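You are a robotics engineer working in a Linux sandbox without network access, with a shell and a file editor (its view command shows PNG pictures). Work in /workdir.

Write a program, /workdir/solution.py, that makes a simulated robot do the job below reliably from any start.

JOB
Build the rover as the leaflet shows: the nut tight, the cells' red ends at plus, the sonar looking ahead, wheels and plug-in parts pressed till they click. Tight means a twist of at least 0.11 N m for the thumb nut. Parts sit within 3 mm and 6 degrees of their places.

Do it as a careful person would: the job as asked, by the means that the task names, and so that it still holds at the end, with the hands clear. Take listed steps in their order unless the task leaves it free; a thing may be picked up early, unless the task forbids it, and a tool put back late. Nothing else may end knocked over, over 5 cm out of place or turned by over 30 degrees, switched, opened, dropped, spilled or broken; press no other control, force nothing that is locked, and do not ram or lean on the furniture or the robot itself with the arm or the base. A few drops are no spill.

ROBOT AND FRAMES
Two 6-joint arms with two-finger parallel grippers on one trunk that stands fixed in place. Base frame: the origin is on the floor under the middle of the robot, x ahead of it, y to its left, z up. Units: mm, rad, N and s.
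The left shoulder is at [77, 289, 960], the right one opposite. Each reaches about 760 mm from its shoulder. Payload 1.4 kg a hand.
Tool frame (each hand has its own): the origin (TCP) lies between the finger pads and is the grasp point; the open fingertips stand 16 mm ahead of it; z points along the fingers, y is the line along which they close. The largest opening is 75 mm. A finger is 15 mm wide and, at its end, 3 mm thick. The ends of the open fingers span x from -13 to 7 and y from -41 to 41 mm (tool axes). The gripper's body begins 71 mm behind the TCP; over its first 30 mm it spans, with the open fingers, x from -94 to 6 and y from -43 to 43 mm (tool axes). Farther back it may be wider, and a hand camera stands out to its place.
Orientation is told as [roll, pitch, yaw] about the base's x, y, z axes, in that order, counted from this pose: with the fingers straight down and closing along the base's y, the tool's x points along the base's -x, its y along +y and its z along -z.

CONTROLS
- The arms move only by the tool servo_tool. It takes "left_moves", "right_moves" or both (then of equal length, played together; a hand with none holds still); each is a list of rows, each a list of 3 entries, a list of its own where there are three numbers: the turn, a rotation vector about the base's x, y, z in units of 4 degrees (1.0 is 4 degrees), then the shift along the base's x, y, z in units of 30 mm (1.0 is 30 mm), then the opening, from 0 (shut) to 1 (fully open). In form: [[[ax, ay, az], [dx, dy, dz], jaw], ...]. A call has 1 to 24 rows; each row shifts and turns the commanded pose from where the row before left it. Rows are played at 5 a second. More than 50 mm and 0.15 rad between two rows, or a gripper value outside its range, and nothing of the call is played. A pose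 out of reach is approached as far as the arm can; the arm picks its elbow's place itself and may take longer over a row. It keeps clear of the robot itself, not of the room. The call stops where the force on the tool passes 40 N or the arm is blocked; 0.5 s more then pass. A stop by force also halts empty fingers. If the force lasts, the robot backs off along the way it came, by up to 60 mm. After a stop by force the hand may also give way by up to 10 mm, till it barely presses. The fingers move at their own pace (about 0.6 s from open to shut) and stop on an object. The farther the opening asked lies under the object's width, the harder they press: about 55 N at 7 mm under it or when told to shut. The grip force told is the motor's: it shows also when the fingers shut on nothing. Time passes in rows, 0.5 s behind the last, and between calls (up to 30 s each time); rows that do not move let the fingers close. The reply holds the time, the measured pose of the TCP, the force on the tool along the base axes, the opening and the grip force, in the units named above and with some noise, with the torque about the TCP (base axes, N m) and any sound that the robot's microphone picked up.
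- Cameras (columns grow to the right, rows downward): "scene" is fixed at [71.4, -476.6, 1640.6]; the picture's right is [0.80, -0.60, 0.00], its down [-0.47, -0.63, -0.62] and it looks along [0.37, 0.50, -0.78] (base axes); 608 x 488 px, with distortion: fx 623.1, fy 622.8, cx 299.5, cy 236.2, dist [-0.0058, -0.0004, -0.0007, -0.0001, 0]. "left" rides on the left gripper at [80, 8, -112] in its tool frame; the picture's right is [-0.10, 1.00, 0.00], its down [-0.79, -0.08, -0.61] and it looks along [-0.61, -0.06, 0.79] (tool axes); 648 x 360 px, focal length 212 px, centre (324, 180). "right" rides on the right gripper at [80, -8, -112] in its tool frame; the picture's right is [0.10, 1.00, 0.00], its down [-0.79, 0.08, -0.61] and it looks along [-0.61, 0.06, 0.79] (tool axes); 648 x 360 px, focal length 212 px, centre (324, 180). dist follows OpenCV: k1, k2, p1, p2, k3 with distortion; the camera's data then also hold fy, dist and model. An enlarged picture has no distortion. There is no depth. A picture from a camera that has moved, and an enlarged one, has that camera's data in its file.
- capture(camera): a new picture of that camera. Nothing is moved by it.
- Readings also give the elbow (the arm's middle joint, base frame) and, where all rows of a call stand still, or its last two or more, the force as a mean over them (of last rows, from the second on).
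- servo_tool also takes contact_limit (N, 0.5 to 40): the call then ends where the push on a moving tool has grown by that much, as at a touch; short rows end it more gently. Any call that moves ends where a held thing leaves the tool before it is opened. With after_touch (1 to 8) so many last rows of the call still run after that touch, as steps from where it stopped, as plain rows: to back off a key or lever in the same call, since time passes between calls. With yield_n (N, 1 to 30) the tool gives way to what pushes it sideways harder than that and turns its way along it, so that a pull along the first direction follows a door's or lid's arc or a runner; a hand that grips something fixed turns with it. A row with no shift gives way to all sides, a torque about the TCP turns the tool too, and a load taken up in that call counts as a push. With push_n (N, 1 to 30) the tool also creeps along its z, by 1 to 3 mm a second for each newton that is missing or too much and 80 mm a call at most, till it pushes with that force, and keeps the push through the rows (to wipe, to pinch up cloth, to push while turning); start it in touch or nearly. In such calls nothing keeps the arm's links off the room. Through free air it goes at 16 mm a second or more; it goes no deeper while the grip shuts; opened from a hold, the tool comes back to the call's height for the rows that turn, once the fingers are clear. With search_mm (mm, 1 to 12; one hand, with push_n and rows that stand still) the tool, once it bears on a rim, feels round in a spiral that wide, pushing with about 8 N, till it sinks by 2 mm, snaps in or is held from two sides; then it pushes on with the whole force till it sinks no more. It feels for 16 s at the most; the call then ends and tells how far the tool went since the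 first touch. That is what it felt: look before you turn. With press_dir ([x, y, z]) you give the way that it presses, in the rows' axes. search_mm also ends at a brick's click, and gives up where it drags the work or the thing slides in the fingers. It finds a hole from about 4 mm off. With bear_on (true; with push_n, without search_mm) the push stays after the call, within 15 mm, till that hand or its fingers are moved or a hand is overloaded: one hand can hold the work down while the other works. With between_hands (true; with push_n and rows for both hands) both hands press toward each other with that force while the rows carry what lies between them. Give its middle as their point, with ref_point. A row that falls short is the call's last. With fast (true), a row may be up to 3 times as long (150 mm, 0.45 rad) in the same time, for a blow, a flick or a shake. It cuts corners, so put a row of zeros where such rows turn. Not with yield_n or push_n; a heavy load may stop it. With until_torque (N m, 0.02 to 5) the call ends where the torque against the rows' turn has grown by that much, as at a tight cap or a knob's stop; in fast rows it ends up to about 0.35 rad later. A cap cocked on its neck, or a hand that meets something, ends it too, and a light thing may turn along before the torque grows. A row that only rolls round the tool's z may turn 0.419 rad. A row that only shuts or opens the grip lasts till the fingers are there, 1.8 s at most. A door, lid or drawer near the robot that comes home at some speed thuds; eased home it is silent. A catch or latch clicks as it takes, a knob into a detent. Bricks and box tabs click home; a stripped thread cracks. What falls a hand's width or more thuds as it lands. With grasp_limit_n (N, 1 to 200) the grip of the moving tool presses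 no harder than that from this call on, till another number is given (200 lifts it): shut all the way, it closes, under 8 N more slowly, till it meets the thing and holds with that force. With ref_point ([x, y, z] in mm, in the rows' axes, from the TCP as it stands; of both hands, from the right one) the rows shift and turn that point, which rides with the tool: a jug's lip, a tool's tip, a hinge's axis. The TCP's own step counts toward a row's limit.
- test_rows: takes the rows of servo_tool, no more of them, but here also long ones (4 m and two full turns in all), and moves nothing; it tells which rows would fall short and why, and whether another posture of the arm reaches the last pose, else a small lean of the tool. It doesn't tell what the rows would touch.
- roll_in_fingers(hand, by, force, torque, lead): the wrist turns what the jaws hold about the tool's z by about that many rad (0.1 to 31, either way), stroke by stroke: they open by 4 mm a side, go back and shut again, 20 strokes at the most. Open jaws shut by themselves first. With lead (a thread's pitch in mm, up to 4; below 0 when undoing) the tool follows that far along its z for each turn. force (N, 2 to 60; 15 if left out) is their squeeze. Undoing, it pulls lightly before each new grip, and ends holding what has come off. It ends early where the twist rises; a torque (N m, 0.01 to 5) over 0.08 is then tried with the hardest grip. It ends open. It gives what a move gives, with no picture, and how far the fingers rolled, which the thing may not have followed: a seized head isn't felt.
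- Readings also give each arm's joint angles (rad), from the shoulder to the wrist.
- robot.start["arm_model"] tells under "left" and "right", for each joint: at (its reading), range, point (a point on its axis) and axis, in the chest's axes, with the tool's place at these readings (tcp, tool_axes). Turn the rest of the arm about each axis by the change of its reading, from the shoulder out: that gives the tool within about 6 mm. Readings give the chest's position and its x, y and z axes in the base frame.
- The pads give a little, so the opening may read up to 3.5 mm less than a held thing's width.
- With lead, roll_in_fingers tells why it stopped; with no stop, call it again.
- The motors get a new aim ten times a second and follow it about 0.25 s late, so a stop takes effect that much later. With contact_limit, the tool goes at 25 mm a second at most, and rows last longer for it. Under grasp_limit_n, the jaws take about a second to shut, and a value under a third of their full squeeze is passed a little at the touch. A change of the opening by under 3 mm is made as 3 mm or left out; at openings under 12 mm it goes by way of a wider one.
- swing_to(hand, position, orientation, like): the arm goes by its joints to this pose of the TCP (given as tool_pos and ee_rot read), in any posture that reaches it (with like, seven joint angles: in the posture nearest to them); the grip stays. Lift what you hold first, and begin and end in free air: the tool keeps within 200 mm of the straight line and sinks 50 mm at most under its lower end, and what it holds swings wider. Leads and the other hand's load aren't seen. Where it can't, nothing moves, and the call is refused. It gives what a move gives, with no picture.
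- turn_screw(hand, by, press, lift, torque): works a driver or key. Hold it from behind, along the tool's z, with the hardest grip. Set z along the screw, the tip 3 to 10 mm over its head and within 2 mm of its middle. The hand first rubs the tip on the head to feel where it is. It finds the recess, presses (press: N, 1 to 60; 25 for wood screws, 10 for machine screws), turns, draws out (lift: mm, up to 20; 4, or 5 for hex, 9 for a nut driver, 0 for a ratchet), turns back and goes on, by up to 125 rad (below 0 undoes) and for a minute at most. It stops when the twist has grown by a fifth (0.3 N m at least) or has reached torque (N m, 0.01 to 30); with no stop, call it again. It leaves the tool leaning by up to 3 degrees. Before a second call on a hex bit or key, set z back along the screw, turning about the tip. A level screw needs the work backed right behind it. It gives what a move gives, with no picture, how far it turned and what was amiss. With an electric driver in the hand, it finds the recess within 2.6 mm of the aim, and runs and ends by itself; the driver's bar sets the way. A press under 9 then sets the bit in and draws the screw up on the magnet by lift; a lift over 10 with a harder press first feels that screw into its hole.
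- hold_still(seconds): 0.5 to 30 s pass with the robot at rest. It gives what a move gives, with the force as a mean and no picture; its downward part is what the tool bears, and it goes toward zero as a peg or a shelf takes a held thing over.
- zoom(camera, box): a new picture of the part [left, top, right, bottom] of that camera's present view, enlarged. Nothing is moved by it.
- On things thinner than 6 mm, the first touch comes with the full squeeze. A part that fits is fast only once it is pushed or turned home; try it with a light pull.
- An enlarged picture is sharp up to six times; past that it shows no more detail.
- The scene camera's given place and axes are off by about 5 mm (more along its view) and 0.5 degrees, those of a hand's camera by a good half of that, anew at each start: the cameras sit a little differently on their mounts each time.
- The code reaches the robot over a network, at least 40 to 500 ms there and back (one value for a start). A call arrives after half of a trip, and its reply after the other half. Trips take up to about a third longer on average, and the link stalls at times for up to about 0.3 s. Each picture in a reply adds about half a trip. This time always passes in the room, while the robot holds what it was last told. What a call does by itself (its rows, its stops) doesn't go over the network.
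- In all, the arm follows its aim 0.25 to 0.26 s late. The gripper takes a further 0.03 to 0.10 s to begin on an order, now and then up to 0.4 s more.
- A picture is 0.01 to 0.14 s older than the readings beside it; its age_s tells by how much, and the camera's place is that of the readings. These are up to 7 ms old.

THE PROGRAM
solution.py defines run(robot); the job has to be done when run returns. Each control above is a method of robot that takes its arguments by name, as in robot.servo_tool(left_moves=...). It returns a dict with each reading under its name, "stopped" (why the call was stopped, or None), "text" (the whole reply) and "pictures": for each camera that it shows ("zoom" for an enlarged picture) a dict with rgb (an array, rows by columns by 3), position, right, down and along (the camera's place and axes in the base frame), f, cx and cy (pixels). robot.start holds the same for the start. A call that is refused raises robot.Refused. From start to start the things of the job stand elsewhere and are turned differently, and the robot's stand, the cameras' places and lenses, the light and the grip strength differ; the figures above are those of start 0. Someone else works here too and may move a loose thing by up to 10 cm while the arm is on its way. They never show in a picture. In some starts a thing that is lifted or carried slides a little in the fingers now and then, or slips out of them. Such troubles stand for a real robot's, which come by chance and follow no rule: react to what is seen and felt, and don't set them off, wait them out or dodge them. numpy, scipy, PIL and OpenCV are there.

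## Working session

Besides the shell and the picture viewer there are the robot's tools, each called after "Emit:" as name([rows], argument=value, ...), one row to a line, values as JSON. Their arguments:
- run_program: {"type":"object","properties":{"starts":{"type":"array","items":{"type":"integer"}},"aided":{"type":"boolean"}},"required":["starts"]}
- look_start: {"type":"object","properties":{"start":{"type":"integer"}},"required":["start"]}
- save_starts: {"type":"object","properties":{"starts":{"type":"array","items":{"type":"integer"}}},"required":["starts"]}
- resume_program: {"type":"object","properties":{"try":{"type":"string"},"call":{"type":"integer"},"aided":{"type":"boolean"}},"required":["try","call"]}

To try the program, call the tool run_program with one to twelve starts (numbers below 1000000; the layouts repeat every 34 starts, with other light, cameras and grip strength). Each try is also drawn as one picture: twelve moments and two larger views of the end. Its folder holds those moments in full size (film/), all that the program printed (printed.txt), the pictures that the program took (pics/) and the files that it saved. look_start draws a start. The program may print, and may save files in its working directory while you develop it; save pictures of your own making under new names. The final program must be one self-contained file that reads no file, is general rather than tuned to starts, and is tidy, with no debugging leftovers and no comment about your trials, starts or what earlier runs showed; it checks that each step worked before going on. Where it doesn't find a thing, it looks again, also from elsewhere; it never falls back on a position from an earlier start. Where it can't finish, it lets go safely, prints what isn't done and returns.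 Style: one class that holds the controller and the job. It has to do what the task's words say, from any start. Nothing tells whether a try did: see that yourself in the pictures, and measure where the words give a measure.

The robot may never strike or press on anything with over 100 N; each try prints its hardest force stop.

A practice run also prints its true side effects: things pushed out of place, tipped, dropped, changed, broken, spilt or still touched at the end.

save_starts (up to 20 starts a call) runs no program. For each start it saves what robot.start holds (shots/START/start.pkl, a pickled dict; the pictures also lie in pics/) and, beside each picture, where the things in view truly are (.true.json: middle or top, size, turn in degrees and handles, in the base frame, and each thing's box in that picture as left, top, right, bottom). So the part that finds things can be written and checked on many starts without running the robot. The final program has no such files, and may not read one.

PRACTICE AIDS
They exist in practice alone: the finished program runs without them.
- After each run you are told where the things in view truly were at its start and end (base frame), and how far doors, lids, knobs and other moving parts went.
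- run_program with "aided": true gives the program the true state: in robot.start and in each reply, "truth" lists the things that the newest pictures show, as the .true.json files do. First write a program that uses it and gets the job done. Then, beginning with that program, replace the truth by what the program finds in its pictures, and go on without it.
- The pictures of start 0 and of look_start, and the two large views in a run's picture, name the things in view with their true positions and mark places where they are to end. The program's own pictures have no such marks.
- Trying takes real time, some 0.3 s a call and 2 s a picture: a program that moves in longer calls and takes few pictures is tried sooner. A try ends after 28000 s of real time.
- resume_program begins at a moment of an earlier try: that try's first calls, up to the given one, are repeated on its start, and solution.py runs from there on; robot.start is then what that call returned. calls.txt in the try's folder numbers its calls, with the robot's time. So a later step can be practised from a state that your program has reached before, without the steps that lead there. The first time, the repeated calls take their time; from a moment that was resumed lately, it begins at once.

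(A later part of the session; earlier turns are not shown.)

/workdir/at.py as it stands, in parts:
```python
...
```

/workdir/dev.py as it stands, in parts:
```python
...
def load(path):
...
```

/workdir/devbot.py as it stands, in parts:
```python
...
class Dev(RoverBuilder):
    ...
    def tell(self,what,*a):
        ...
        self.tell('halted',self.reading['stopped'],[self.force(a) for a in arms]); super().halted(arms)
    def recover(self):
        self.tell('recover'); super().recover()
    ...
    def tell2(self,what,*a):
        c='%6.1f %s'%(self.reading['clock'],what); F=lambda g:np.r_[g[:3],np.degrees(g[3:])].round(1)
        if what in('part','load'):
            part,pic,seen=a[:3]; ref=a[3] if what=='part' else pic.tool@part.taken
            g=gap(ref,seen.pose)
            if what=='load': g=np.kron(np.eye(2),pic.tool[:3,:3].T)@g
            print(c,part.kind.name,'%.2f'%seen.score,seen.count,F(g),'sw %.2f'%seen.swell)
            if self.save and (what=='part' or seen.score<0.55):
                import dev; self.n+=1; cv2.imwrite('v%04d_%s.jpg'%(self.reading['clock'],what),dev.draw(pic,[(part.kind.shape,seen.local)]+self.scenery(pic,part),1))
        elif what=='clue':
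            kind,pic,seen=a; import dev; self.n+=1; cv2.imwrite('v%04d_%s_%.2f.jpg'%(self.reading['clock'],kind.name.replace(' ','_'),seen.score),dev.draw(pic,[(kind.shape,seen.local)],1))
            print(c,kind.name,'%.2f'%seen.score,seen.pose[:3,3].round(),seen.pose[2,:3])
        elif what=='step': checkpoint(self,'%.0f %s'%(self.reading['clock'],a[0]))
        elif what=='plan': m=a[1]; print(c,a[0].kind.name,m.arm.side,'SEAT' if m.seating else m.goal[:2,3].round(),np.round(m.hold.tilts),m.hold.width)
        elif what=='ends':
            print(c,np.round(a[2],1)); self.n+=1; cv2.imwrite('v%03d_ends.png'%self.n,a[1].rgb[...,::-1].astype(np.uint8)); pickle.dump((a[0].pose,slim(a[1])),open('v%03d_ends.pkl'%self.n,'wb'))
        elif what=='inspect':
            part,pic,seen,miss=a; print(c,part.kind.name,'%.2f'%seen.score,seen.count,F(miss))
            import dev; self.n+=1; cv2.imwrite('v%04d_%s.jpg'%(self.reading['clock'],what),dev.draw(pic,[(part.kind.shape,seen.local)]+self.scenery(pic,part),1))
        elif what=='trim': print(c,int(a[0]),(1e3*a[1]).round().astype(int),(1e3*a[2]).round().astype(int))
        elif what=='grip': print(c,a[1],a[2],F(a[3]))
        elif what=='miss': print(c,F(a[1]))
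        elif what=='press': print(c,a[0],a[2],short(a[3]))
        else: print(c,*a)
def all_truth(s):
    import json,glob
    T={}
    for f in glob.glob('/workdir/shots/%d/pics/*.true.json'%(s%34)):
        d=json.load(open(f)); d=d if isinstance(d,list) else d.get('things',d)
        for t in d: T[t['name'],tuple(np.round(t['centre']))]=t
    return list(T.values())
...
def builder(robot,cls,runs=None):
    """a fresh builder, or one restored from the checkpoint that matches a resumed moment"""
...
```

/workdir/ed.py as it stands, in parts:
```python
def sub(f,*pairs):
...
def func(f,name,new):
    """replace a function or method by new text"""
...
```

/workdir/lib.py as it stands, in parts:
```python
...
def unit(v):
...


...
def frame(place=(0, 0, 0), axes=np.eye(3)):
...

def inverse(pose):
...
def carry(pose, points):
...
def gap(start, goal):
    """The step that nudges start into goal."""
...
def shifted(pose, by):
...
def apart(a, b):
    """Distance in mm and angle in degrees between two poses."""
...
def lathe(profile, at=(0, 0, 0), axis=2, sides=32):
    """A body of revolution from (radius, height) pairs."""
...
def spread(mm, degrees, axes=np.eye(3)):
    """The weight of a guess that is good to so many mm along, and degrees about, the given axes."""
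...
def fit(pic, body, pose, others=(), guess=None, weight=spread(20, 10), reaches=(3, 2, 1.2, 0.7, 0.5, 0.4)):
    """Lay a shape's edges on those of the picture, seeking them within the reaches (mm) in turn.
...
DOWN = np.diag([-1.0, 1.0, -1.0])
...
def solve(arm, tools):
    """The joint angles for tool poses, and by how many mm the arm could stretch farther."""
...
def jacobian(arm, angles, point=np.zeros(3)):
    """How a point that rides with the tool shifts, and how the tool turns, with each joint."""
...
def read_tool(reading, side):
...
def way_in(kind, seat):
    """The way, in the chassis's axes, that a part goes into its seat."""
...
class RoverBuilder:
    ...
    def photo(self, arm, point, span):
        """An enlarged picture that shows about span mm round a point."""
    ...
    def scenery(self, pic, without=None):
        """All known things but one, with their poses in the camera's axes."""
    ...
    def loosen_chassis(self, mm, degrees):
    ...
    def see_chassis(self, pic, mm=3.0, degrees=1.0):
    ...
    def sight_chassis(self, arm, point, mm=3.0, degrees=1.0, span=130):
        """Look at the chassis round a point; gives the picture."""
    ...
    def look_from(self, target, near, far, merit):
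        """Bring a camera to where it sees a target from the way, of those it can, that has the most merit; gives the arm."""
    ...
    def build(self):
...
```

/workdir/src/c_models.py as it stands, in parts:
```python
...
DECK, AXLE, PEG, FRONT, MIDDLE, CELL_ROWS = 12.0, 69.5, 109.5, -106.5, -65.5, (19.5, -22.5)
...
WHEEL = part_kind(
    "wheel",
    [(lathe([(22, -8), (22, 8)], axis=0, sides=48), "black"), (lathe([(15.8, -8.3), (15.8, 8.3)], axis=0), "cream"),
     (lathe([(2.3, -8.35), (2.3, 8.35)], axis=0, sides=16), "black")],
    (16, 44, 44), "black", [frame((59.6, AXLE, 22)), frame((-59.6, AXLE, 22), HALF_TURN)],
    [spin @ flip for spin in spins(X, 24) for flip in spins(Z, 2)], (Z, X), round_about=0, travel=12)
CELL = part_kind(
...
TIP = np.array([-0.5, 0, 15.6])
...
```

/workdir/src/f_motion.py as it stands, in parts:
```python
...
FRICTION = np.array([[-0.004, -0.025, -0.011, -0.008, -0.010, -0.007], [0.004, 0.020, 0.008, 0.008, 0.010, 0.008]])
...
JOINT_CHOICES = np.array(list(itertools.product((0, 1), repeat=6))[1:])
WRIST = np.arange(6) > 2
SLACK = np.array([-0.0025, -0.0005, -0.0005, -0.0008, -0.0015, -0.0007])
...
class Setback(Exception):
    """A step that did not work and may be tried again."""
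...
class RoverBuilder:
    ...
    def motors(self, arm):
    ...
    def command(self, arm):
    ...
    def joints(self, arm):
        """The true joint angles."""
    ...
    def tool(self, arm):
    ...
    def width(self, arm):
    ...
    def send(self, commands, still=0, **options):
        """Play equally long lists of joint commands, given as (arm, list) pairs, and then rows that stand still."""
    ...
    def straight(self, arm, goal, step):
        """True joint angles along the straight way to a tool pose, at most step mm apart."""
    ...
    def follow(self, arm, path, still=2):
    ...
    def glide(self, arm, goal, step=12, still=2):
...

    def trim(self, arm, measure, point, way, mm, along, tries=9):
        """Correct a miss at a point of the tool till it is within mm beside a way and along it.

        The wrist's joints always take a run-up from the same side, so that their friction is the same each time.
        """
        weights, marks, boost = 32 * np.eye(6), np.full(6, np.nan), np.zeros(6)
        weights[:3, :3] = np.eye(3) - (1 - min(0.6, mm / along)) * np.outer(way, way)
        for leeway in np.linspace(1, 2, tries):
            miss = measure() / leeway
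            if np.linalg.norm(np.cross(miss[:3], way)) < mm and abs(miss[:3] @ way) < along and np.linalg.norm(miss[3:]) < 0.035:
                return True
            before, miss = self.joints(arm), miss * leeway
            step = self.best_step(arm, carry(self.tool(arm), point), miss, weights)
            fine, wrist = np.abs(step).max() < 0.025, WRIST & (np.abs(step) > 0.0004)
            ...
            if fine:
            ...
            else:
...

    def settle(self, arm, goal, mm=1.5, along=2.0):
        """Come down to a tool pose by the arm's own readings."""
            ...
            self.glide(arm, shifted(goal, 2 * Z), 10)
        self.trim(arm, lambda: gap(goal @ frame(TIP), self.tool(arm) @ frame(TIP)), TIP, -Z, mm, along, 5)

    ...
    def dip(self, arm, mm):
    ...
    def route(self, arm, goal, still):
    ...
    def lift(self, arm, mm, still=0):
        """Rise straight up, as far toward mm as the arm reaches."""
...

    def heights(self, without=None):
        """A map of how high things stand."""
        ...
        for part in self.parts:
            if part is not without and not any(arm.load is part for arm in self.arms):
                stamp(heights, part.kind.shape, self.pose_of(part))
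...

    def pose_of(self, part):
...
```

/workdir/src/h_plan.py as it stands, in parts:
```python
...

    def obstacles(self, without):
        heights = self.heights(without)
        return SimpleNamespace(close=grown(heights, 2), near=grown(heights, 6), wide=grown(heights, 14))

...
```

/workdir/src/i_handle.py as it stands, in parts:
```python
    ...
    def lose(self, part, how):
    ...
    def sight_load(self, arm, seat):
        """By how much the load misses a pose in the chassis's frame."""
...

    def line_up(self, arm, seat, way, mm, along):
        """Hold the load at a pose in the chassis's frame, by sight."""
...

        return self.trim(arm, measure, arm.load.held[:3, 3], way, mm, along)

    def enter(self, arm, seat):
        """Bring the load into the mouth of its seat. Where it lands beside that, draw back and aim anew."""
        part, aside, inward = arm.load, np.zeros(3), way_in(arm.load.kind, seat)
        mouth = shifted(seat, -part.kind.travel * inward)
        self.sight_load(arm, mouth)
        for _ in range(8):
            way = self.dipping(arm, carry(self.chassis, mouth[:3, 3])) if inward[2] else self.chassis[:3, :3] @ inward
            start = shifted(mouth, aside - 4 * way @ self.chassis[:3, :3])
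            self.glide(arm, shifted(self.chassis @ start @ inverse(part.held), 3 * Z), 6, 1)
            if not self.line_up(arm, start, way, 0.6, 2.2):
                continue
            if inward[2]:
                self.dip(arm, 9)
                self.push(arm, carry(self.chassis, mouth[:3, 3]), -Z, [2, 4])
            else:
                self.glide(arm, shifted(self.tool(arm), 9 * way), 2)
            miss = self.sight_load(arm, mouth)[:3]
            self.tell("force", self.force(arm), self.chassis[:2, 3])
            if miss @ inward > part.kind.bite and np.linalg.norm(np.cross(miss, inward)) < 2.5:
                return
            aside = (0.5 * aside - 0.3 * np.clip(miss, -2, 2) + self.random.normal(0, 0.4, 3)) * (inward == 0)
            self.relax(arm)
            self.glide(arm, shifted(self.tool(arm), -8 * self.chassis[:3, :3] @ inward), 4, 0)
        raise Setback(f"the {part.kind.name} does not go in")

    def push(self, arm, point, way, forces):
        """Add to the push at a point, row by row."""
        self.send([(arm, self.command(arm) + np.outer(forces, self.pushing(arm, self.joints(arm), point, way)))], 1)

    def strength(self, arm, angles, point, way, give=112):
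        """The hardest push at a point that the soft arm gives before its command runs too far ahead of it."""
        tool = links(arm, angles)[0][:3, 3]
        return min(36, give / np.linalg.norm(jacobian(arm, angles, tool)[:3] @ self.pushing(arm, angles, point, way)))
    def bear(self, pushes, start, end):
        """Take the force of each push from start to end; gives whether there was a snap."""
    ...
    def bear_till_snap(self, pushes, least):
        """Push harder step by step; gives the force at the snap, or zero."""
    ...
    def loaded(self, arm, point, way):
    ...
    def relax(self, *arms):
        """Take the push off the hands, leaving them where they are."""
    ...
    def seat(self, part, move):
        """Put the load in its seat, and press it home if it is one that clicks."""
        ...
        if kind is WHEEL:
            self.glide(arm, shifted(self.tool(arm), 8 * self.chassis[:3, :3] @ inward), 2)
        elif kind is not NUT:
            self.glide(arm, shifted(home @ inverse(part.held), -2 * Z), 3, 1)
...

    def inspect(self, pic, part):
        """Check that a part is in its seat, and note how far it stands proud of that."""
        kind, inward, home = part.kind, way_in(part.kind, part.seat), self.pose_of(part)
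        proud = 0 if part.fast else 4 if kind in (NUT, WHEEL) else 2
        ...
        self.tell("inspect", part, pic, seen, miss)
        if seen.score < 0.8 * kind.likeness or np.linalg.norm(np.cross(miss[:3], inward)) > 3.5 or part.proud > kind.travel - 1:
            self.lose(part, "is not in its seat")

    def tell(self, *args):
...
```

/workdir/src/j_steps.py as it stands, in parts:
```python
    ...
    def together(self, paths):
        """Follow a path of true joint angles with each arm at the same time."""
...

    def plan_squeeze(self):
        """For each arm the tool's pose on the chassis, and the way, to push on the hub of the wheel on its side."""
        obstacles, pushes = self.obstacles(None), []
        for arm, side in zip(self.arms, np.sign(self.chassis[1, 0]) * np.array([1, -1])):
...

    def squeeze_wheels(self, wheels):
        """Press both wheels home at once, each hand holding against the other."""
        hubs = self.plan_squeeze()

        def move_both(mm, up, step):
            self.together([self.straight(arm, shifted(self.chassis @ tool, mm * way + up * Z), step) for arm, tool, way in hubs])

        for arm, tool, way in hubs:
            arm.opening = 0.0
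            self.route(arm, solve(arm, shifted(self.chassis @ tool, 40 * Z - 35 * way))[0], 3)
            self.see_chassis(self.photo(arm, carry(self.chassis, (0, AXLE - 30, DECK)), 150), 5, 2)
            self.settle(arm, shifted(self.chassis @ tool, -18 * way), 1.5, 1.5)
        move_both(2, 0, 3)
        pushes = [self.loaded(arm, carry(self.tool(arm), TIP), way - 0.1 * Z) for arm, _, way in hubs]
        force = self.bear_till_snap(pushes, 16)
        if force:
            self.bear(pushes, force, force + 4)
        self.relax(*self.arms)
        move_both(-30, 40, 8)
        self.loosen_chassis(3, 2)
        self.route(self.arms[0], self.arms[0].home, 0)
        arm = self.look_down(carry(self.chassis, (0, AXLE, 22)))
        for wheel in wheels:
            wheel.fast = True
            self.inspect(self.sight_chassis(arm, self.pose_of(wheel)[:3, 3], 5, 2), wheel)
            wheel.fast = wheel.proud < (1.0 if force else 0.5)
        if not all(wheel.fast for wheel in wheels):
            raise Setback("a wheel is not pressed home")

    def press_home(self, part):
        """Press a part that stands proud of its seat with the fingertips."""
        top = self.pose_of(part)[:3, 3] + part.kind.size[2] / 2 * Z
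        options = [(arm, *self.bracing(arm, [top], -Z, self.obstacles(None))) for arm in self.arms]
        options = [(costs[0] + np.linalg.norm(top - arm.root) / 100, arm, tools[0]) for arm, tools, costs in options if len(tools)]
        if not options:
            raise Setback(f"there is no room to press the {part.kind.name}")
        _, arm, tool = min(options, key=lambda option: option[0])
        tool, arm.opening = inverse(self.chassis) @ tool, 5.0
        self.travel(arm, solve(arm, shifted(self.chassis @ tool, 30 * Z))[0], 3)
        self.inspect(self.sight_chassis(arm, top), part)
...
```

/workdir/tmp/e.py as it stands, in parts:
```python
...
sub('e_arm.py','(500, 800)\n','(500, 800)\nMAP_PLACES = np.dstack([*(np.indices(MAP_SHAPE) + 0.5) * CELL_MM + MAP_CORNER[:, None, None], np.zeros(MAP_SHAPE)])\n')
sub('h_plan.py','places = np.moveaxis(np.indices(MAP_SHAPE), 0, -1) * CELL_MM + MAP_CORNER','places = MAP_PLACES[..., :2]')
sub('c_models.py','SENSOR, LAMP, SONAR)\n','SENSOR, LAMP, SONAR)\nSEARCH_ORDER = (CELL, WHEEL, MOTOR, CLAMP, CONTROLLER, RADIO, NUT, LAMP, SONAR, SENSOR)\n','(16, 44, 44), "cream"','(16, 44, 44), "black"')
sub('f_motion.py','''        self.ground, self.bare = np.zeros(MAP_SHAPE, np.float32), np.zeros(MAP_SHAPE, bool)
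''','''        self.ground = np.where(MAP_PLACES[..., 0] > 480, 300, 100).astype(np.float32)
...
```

```bash
cd /workdir && cat > /tmp/e4.py <<'EOF'
import sys; sys.path.insert(0,'/workdir')
from ed import *
sub('c_models.py','''    [(lathe([(22, -8), (22, 8)], axis=0, sides=48), "black"), (lathe([(15.8, -8.3), (15.8, 8.3)], axis=0), "cream"),
     (lathe([(2.3, -8.35), (2.3, 8.35)], axis=0, sides=16), "black")],
    (16, 44, 44),''','''    [(lathe([(21.5, -7.9), (21.5, 7.9)], axis=0, sides=48), "black"),
     (lathe([(15.45, -8.2), (15.45, 8.2)], axis=0), "cream"), (lathe([(2.3, -8.25), (2.3, 8.25)], axis=0, sides=16), "black")],
    (16, 43, 43),''','round_about=0, travel=12)','round_about=0, travel=12, bite=3.2)')
sub('f_motion.py','''    def trim(self, arm, measure, point, way, mm, along, tries=9):
        """Correct a miss at a point of the tool till it is within mm beside a way and along it.
''','''    def trim(self, arm, measure, point, ways, mm, along, tries=9):
        """Correct a miss at a point of the tool till it is within so many mm beside some ways, and along them.
''','''        weights[:3, :3] = np.eye(3) - (1 - min(0.6, mm / along)) * np.outer(way, way)
''','''        free = np.linalg.pinv(ways) @ ways
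        weights[:3, :3] = np.eye(3) - (1 - min(0.6, mm / along)) * free
''','''            if np.linalg.norm(np.cross(miss[:3], way)) < mm and abs(miss[:3] @ way) < along and np.linalg.norm(miss[3:]) < 0.035:
''','''            if (np.linalg.norm([miss[:3] - free @ miss[:3], free @ miss[:3], miss[3:]], axis=1) < (mm, along, 0.035)).all():
''','TIP, -Z, mm, along, 5)','TIP, [Z], mm, along, 5)',
'''    def heights(self, without=None):''','''    def heights(self, *without):''','if part is not without and not any(arm.load','if part not in without and not any(arm.load')
func('f_motion.py','dipping','''
    def arc(self, arm, joint, point, toward):
        """The way that a point goes when one joint alone moves it, which is the steadiest move of the arm."""
        way = unit(jacobian(arm, self.joints(arm), point)[:3, joint])
        return way * np.sign(way @ toward)
''')
func('f_motion.py','dip','''
    def sweep(self, arm, joint, mm, toward):
        """Move the tool so many mm by one joint alone."""
        angles = self.joints(arm)
        motion = jacobian(arm, angles, self.tool(arm)[:3, 3])[:3, joint]
        step = mm / np.linalg.norm(motion) * np.sign(motion @ toward)
        self.follow(arm, angles + np.linspace(0, step, 4)[1:, None] * np.eye(6)[joint])
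''')
sub('f_motion.py','WRIST = np.arange(6) > 2','HEADING, SHOULDER, WRIST = 0, 1, np.arange(6) > 2')
sub('h_plan.py','def obstacles(self, without):\n        heights = self.heights(without)','def obstacles(self, *without):\n        heights = self.heights(*without)')
sub('h_station.py','self.obstacles(None)','self.obstacles()')
sub('j_steps.py','self.obstacles(None)','self.obstacles()','self.dip(arm, 9)','self.sweep(arm, SHOULDER, 9, -Z)')
sub('i_handle.py','def line_up(self, arm, seat, way, mm, along):','def line_up(self, arm, seat, ways):','arm.load.held[:3, 3], way, mm, along)','arm.load.held[:3, 3], ways, 0.6, 2.2)')
func('i_handle.py','enter','''
    def enter(self, arm, seat):
        """Bring the load into the mouth of its seat. Where it lands beside that, draw back and aim anew.

        A wheel is let down on the table, which gives it the height of the shaft, and is then swept on to that.
        """
        part, aside, inward = arm.load, np.zeros(3), way_in(arm.load.kind, seat)
        mouth = shifted(seat, -part.kind.travel * inward)
        self.sight_load(arm, mouth)
        for _ in range(8):
            point, onward = carry(self.chassis, mouth[:3, 3]), self.chassis[:3, :3] @ inward
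            ways = [self.arc(arm, SHOULDER, point, -Z)] + [self.arc(arm, HEADING, point, onward)] * (part.kind is WHEEL)
            start = shifted(mouth, aside - (3 + len(ways)) * sum(ways) @ self.chassis[:3, :3])
            self.glide(arm, shifted(self.chassis @ start @ inverse(part.held), 3 * Z), 6, 1)
            if not self.line_up(arm, start, ways):
                continue
            self.sweep(arm, SHOULDER, 9, -Z)
            if part.kind is WHEEL:
                self.send([(arm, np.where(np.arange(6) == SHOULDER, self.motors(arm) + 0.5 * FRICTION[0], self.command(arm)))], 1)
                self.tell("floor", self.sight_load(arm, mouth))
                self.sweep(arm, HEADING, 13, onward)
            else:
                self.push(arm, point, -Z, [2, 4])
            miss = self.sight_load(arm, mouth)[:3]
            self.tell("force", self.force(arm), self.chassis[:2, 3])
            if miss @ inward > part.kind.bite and np.linalg.norm(np.cross(miss, inward)) < 2.5:
                return
            aside = (0.5 * aside - 0.3 * np.clip(miss, -2, 2) + self.random.normal(0, 0.4, 3)) * (inward == 0) * (1, 1, 0)
            self.relax(arm)
            self.glide(arm, shifted(self.tool(arm), -8 * onward), 4, 0)
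        raise Setback(f"the {part.kind.name} does not go in")
''')
sub('i_handle.py','''            self.glide(arm, shifted(self.tool(arm), 8 * self.chassis[:3, :3] @ inward), 2)
''','''            self.glide(arm, shifted(self.tool(arm), 9 * self.chassis[:3, :3] @ inward), 2)
''','''        if seen.score < 0.8 * kind.likeness or np.linalg.norm(np.cross(miss[:3], inward)) > 3.5 or part.proud > kind.travel - 1:
            self.lose(part, "is not in its seat")
''','''        if seen.score < 0.8 * kind.likeness:
            self.lose(part, "is not in its seat")
        if np.linalg.norm(np.cross(miss[:3], inward)) > 3.5 or part.proud > kind.travel - 1.5:
            part.pose, part.floor, part.seat, part.fast = seen.pose, None, None, False
            raise Setback(f"the {kind.name} is beside its seat")
''','kind, inward, home = part.kind, way_in(part.kind, part.seat), self.pose_of(part)','kind, inward = part.kind, way_in(part.kind, part.seat)')
func('j_steps.py','plan_squeeze','''
    def plan_squeeze(self, wheels):
        """For each arm, the wheel on its side and the tool's pose in that wheel's frame from which it pushes hardest."""
        obstacles, grips = self.obstacles(*wheels), []
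        poses = np.array([frame(-5 * lean[:, 2], lean @ turn(Y, tilt) @ turn(Z, spin) @ DOWN) @ frame(-TIP)
                          for lean in (turn(X, a) for a in range(-30, 31, 10)) for tilt in range(30, 60, 5) for spin in (0, 180)])
        for arm, wheel in zip(self.arms, sorted(wheels, key=lambda wheel: -self.pose_of(wheel)[1, 3])):
            pose = self.pose_of(wheel) @ frame(wheel.proud * X)
            costs = np.maximum(*(self.costs(arm, pose @ frame(mm * X) @ poses, 54, obstacles) for mm in (0, 22)))
            if np.isinf(costs.min()):
                raise Setback("there is no room to press the wheels")
            costs -= [self.strength(arm, angles, pose[:3, 3], pose[:3, 0]) / 4 for angles in solve(arm, pose @ poses)[0]]
            grips.append((arm, wheel, poses[costs.argmin()]))
        return grips

    def see_wheels(self, wheels):
        self.loosen_chassis(3, 2)
        arm = self.look_from(carry(self.chassis, (0, AXLE, 22)), 200, 420, lambda ways: ways[:, 2] - np.abs(ways @ self.chassis[:3, 0]))
        for wheel in wheels:
            self.inspect(self.sight_chassis(arm, self.pose_of(wheel)[:3, 3], 5, 2), wheel)
''')
func('j_steps.py','squeeze_wheels','''
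    def squeeze_wheels(self, wheels):
        """Take a wheel in each hand and press both home at once, each hand holding against the other."""
        self.see_wheels(wheels)
        grips = self.plan_squeeze(wheels)

        def beside(wheel, hold, mm, up=0):
            return shifted(self.pose_of(wheel) @ frame((wheel.proud + mm) * X) @ hold, up * Z)

        for arm, wheel, hold in grips:
            arm.opening = 58.0
            self.route(arm, solve(arm, beside(wheel, hold, 26, 40))[0], 3)
            self.settle(arm, beside(wheel, hold, 22), 2, 2)
            self.see_chassis(self.photo(arm, self.pose_of(wheel)[:3, 3], 170), 4, 1)
            self.glide(arm, beside(wheel, hold, 0, 1), 5)
            self.settle(arm, beside(wheel, hold, 0), 1.5, 2)
        for arm in self.arms:
            arm.opening = 0.0
        self.send([(arm, []) for arm in self.arms], 6, grasp_limit_n=200)
        self.tell("gripped", [self.width(arm) for arm in self.arms])
        force = 0
        if all(abs(self.width(arm) - 42) < 2.5 for arm in self.arms):
            pushes = [self.loaded(arm, self.pose_of(wheel)[:3, 3], -self.pose_of(wheel)[:3, 0]) for arm, wheel, _ in grips]
            force = self.bear_till_snap(pushes, 10)
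            if force:
                self.bear(pushes, force, force + 4)
            self.relax(*self.arms)
        for arm in self.arms:
            arm.opening = 58.0
        self.send([(arm, []) for arm in self.arms], 4)
        self.together([self.straight(arm, shifted(self.tool(arm), 25 * self.pose_of(wheel)[:3, 0] + 10 * Z), 6) for arm, wheel, _ in grips])
        for arm in self.arms:
            self.lift(arm, 50)
        self.see_wheels(wheels)
        for wheel in wheels:
            wheel.fast = wheel.proud < (1.0 if force else 0.5)
        if not all(wheel.fast for wheel in wheels):
            raise Setback("a wheel is not pressed home")
''')
s=open('/workdir/devbot.py').read()
s=s.replace("""part,pic,seen,miss=a; print(c,part.kind.name,'%.2f'%seen.score,seen.count,F(miss))""","""part,pic,seen,miss=a; r=fit(pic,part.kind.shape,seen.local,self.scenery(pic,part),None,spread(8,2),(.7,.5,.4))
            print(c,part.kind.name,'%.2f'%seen.score,seen.count,F(miss),'loose',F(gap(part.seat,inverse(self.chassis)@pic.pose@r.pose))[:3],'sw %.2f d %.0f'%(r.swell,np.linalg.norm(r.pose[:3,3])))""")
s=s.replace("    def recover(self):","""    def bear(self,pushes,start,end):
        r=super().bear(pushes,start,end)
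        if len(pushes)>1: self.tell('tips',*[carry(inverse(self.chassis)@self.tool(a),TIP).round(1) for a in self.arms],[round(apart(a.aim,read_tool(self.reading,a.side))[0]) for a in self.arms])
        return r
    def recover(self):""")
open('/workdir/devbot.py','w').write(s)
EOF
python3 /tmp/e4.py && python3 build.py && cat > solution.py <<'EOF'
import sys; sys.path.insert(0,'/workdir')
from devbot import *
class D(Dev):
    def next_step(self):
        s=super().next_step()
        if 'cell' in s[0]: self.tell('step',s[0]); return None
        return s
    def recover(self): raise KeyError
@guarded
def run(robot):
    b,fresh=builder(robot,D,'046*'); b.heard=''
    b.build()
EOF
grep -n "^67[3-6]" runs/046_start0/calls.txt; cat > lg.sh <<'EOF'
#!/bin/bash
# lg.sh RUN from to : condensed log
awk -v a=${2:-0} -v b=${3:-99999} '($1=="CK" && $3>=a && $3<=b) || ($1!="CK" && $1>=a && $1<=b)' /workdir/runs/$1*/log.txt | grep -v " load \| trim \| floor " | awk '/ miss /{m=$0;n++;next} {if(m!=""){print m" (x"n")";m="";n=0} print}' | sed 's/  */ /g; s/\[ /[/g' | cut -c1-130
EOF
chmod +x lg.sh
```

```text
673:673 1280.3 s servo_tool
674:674 1282.7 s servo_tool
675:675 1284.8 s servo_tool
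676:676 1285.9 s swing_to
```

Emit:
resume_program(try="046_start0", call=675)

```text
start 0: the program ran to its end; ended at 1325 s after 21 calls; force stops 0; side effects: liner wheel right is still touched; picture: runs/048_start0/film.png
truly, at the start (base frame, mm): rover chassis middle [507.0, 52.0, 766.0], turned -86.0 degrees; gear motor middle [324.0, 139.0, 750.0], turned -94.0 degrees; gear motor middle [442.0, -109.0, 750.0], turned -83.0 degrees; motor clamp middle [496.0, 405.0, 746.0], turned 164.0 degrees; rover wheel middle [604.0, 314.0, 768.0], turned 172.0 degrees; round cell middle [556.0, 280.0, 755.0], turned -98.0 degrees; line sensor middle [515.0, -271.0, 747.0], turned 39.0 degrees; rover wheel middle [592.0, 235.0, 768.0], turned 172.0 degrees; round cell middle [517.0, 286.0, 755.0], turned -98.0 degrees; line sensor middle [657.0, -219.0, 747.0], turned -36.0 degrees; thumb nut middle [552.0, 157.0, 747.0], turned 19.0 degrees; rover controller middle [457.0, -218.0, 748.0], turned -76.0 degrees; radio module middle [442.0, -38.0, 748.0], turned 40.0 degrees; sonar module middle [510.0, -75.0, 750.0], turned 175.0 degrees; tail lamp middle [593.0, -98.0, 748.0], turned -86.0 degrees; wheel rest middle [563.0, 279.0, 747.0], turned -98.0 degrees
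truly, at the end (base frame, mm): rover chassis middle [432.0, 91.0, 766.0], turned -90.0 degrees; gear motor middle [501.0, 127.0, 762.0], turned -132.0 degrees; gear motor middle [501.0, 55.0, 762.0], turned -91.0 degrees; motor clamp middle [501.0, 92.0, 774.0], turned 91.0 degrees; rover wheel middle [603.0, 314.0, 768.0], turned 171.0 degrees; round cell middle [556.0, 281.0, 755.0], turned -99.0 degrees; line sensor middle [515.0, -271.0, 747.0], turned 39.0 degrees; rover wheel middle [529.0, 153.0, 798.0], turned -164.0 degrees; round cell middle [517.0, 286.0, 755.0], turned -99.0 degrees; line sensor middle [657.0, -219.0, 747.0], turned -36.0 degrees; thumb nut middle [501.0, 91.0, 788.0], turned 166.0 degrees; rover controller middle [457.0, -218.0, 748.0], turned -76.0 degrees; radio module middle [360.0, -76.0, 748.0], turned 30.0 degrees; sonar module middle [510.0, -75.0, 750.0], turned 175.0 degrees; tail lamp middle [593.0, -98.0, 748.0], turned -86.0 degrees; wheel rest middle [563.0, 280.0, 747.0], turned -99.0 degrees
from /workdir/runs/046_start0/ck_675_1284.8.pkl 1284.8
Setback (mount the wheel): the chassis is not where it was.
 "solution.py", line 12, in run
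    b.build()
    ~~~~~~~^^ "/workdir/lib.py", line 2116, in build
    self.recover()
    ~~~~~~~~~~~~^^ "solution.py", line 8, in recover
    def recover(self): raise KeyError
                       ^^^^^^^^^^^^^^
KeyError
```

```bash
cd /workdir && ./lg.sh 048; python3 at.py 048 2 640 1301 1309 1323 1325
```

```text
CK 675 1285 mount the wheel
1284.8 plan wheel left SEAT [6. 6.] 43.0
1301.1 part wheel 0.72 501 [0.7 -5.6 1.3 0.2 -0.1 -1.2] sw 0.23
1314.6 part wheel 0.74 509 [0.2 -0.5 1.5 0.4 -0.1 -0.2] sw 0.15
1317.5 grip 43.0 41.8 [-0.3 0. 1.7 0. -0. 0. ]
```

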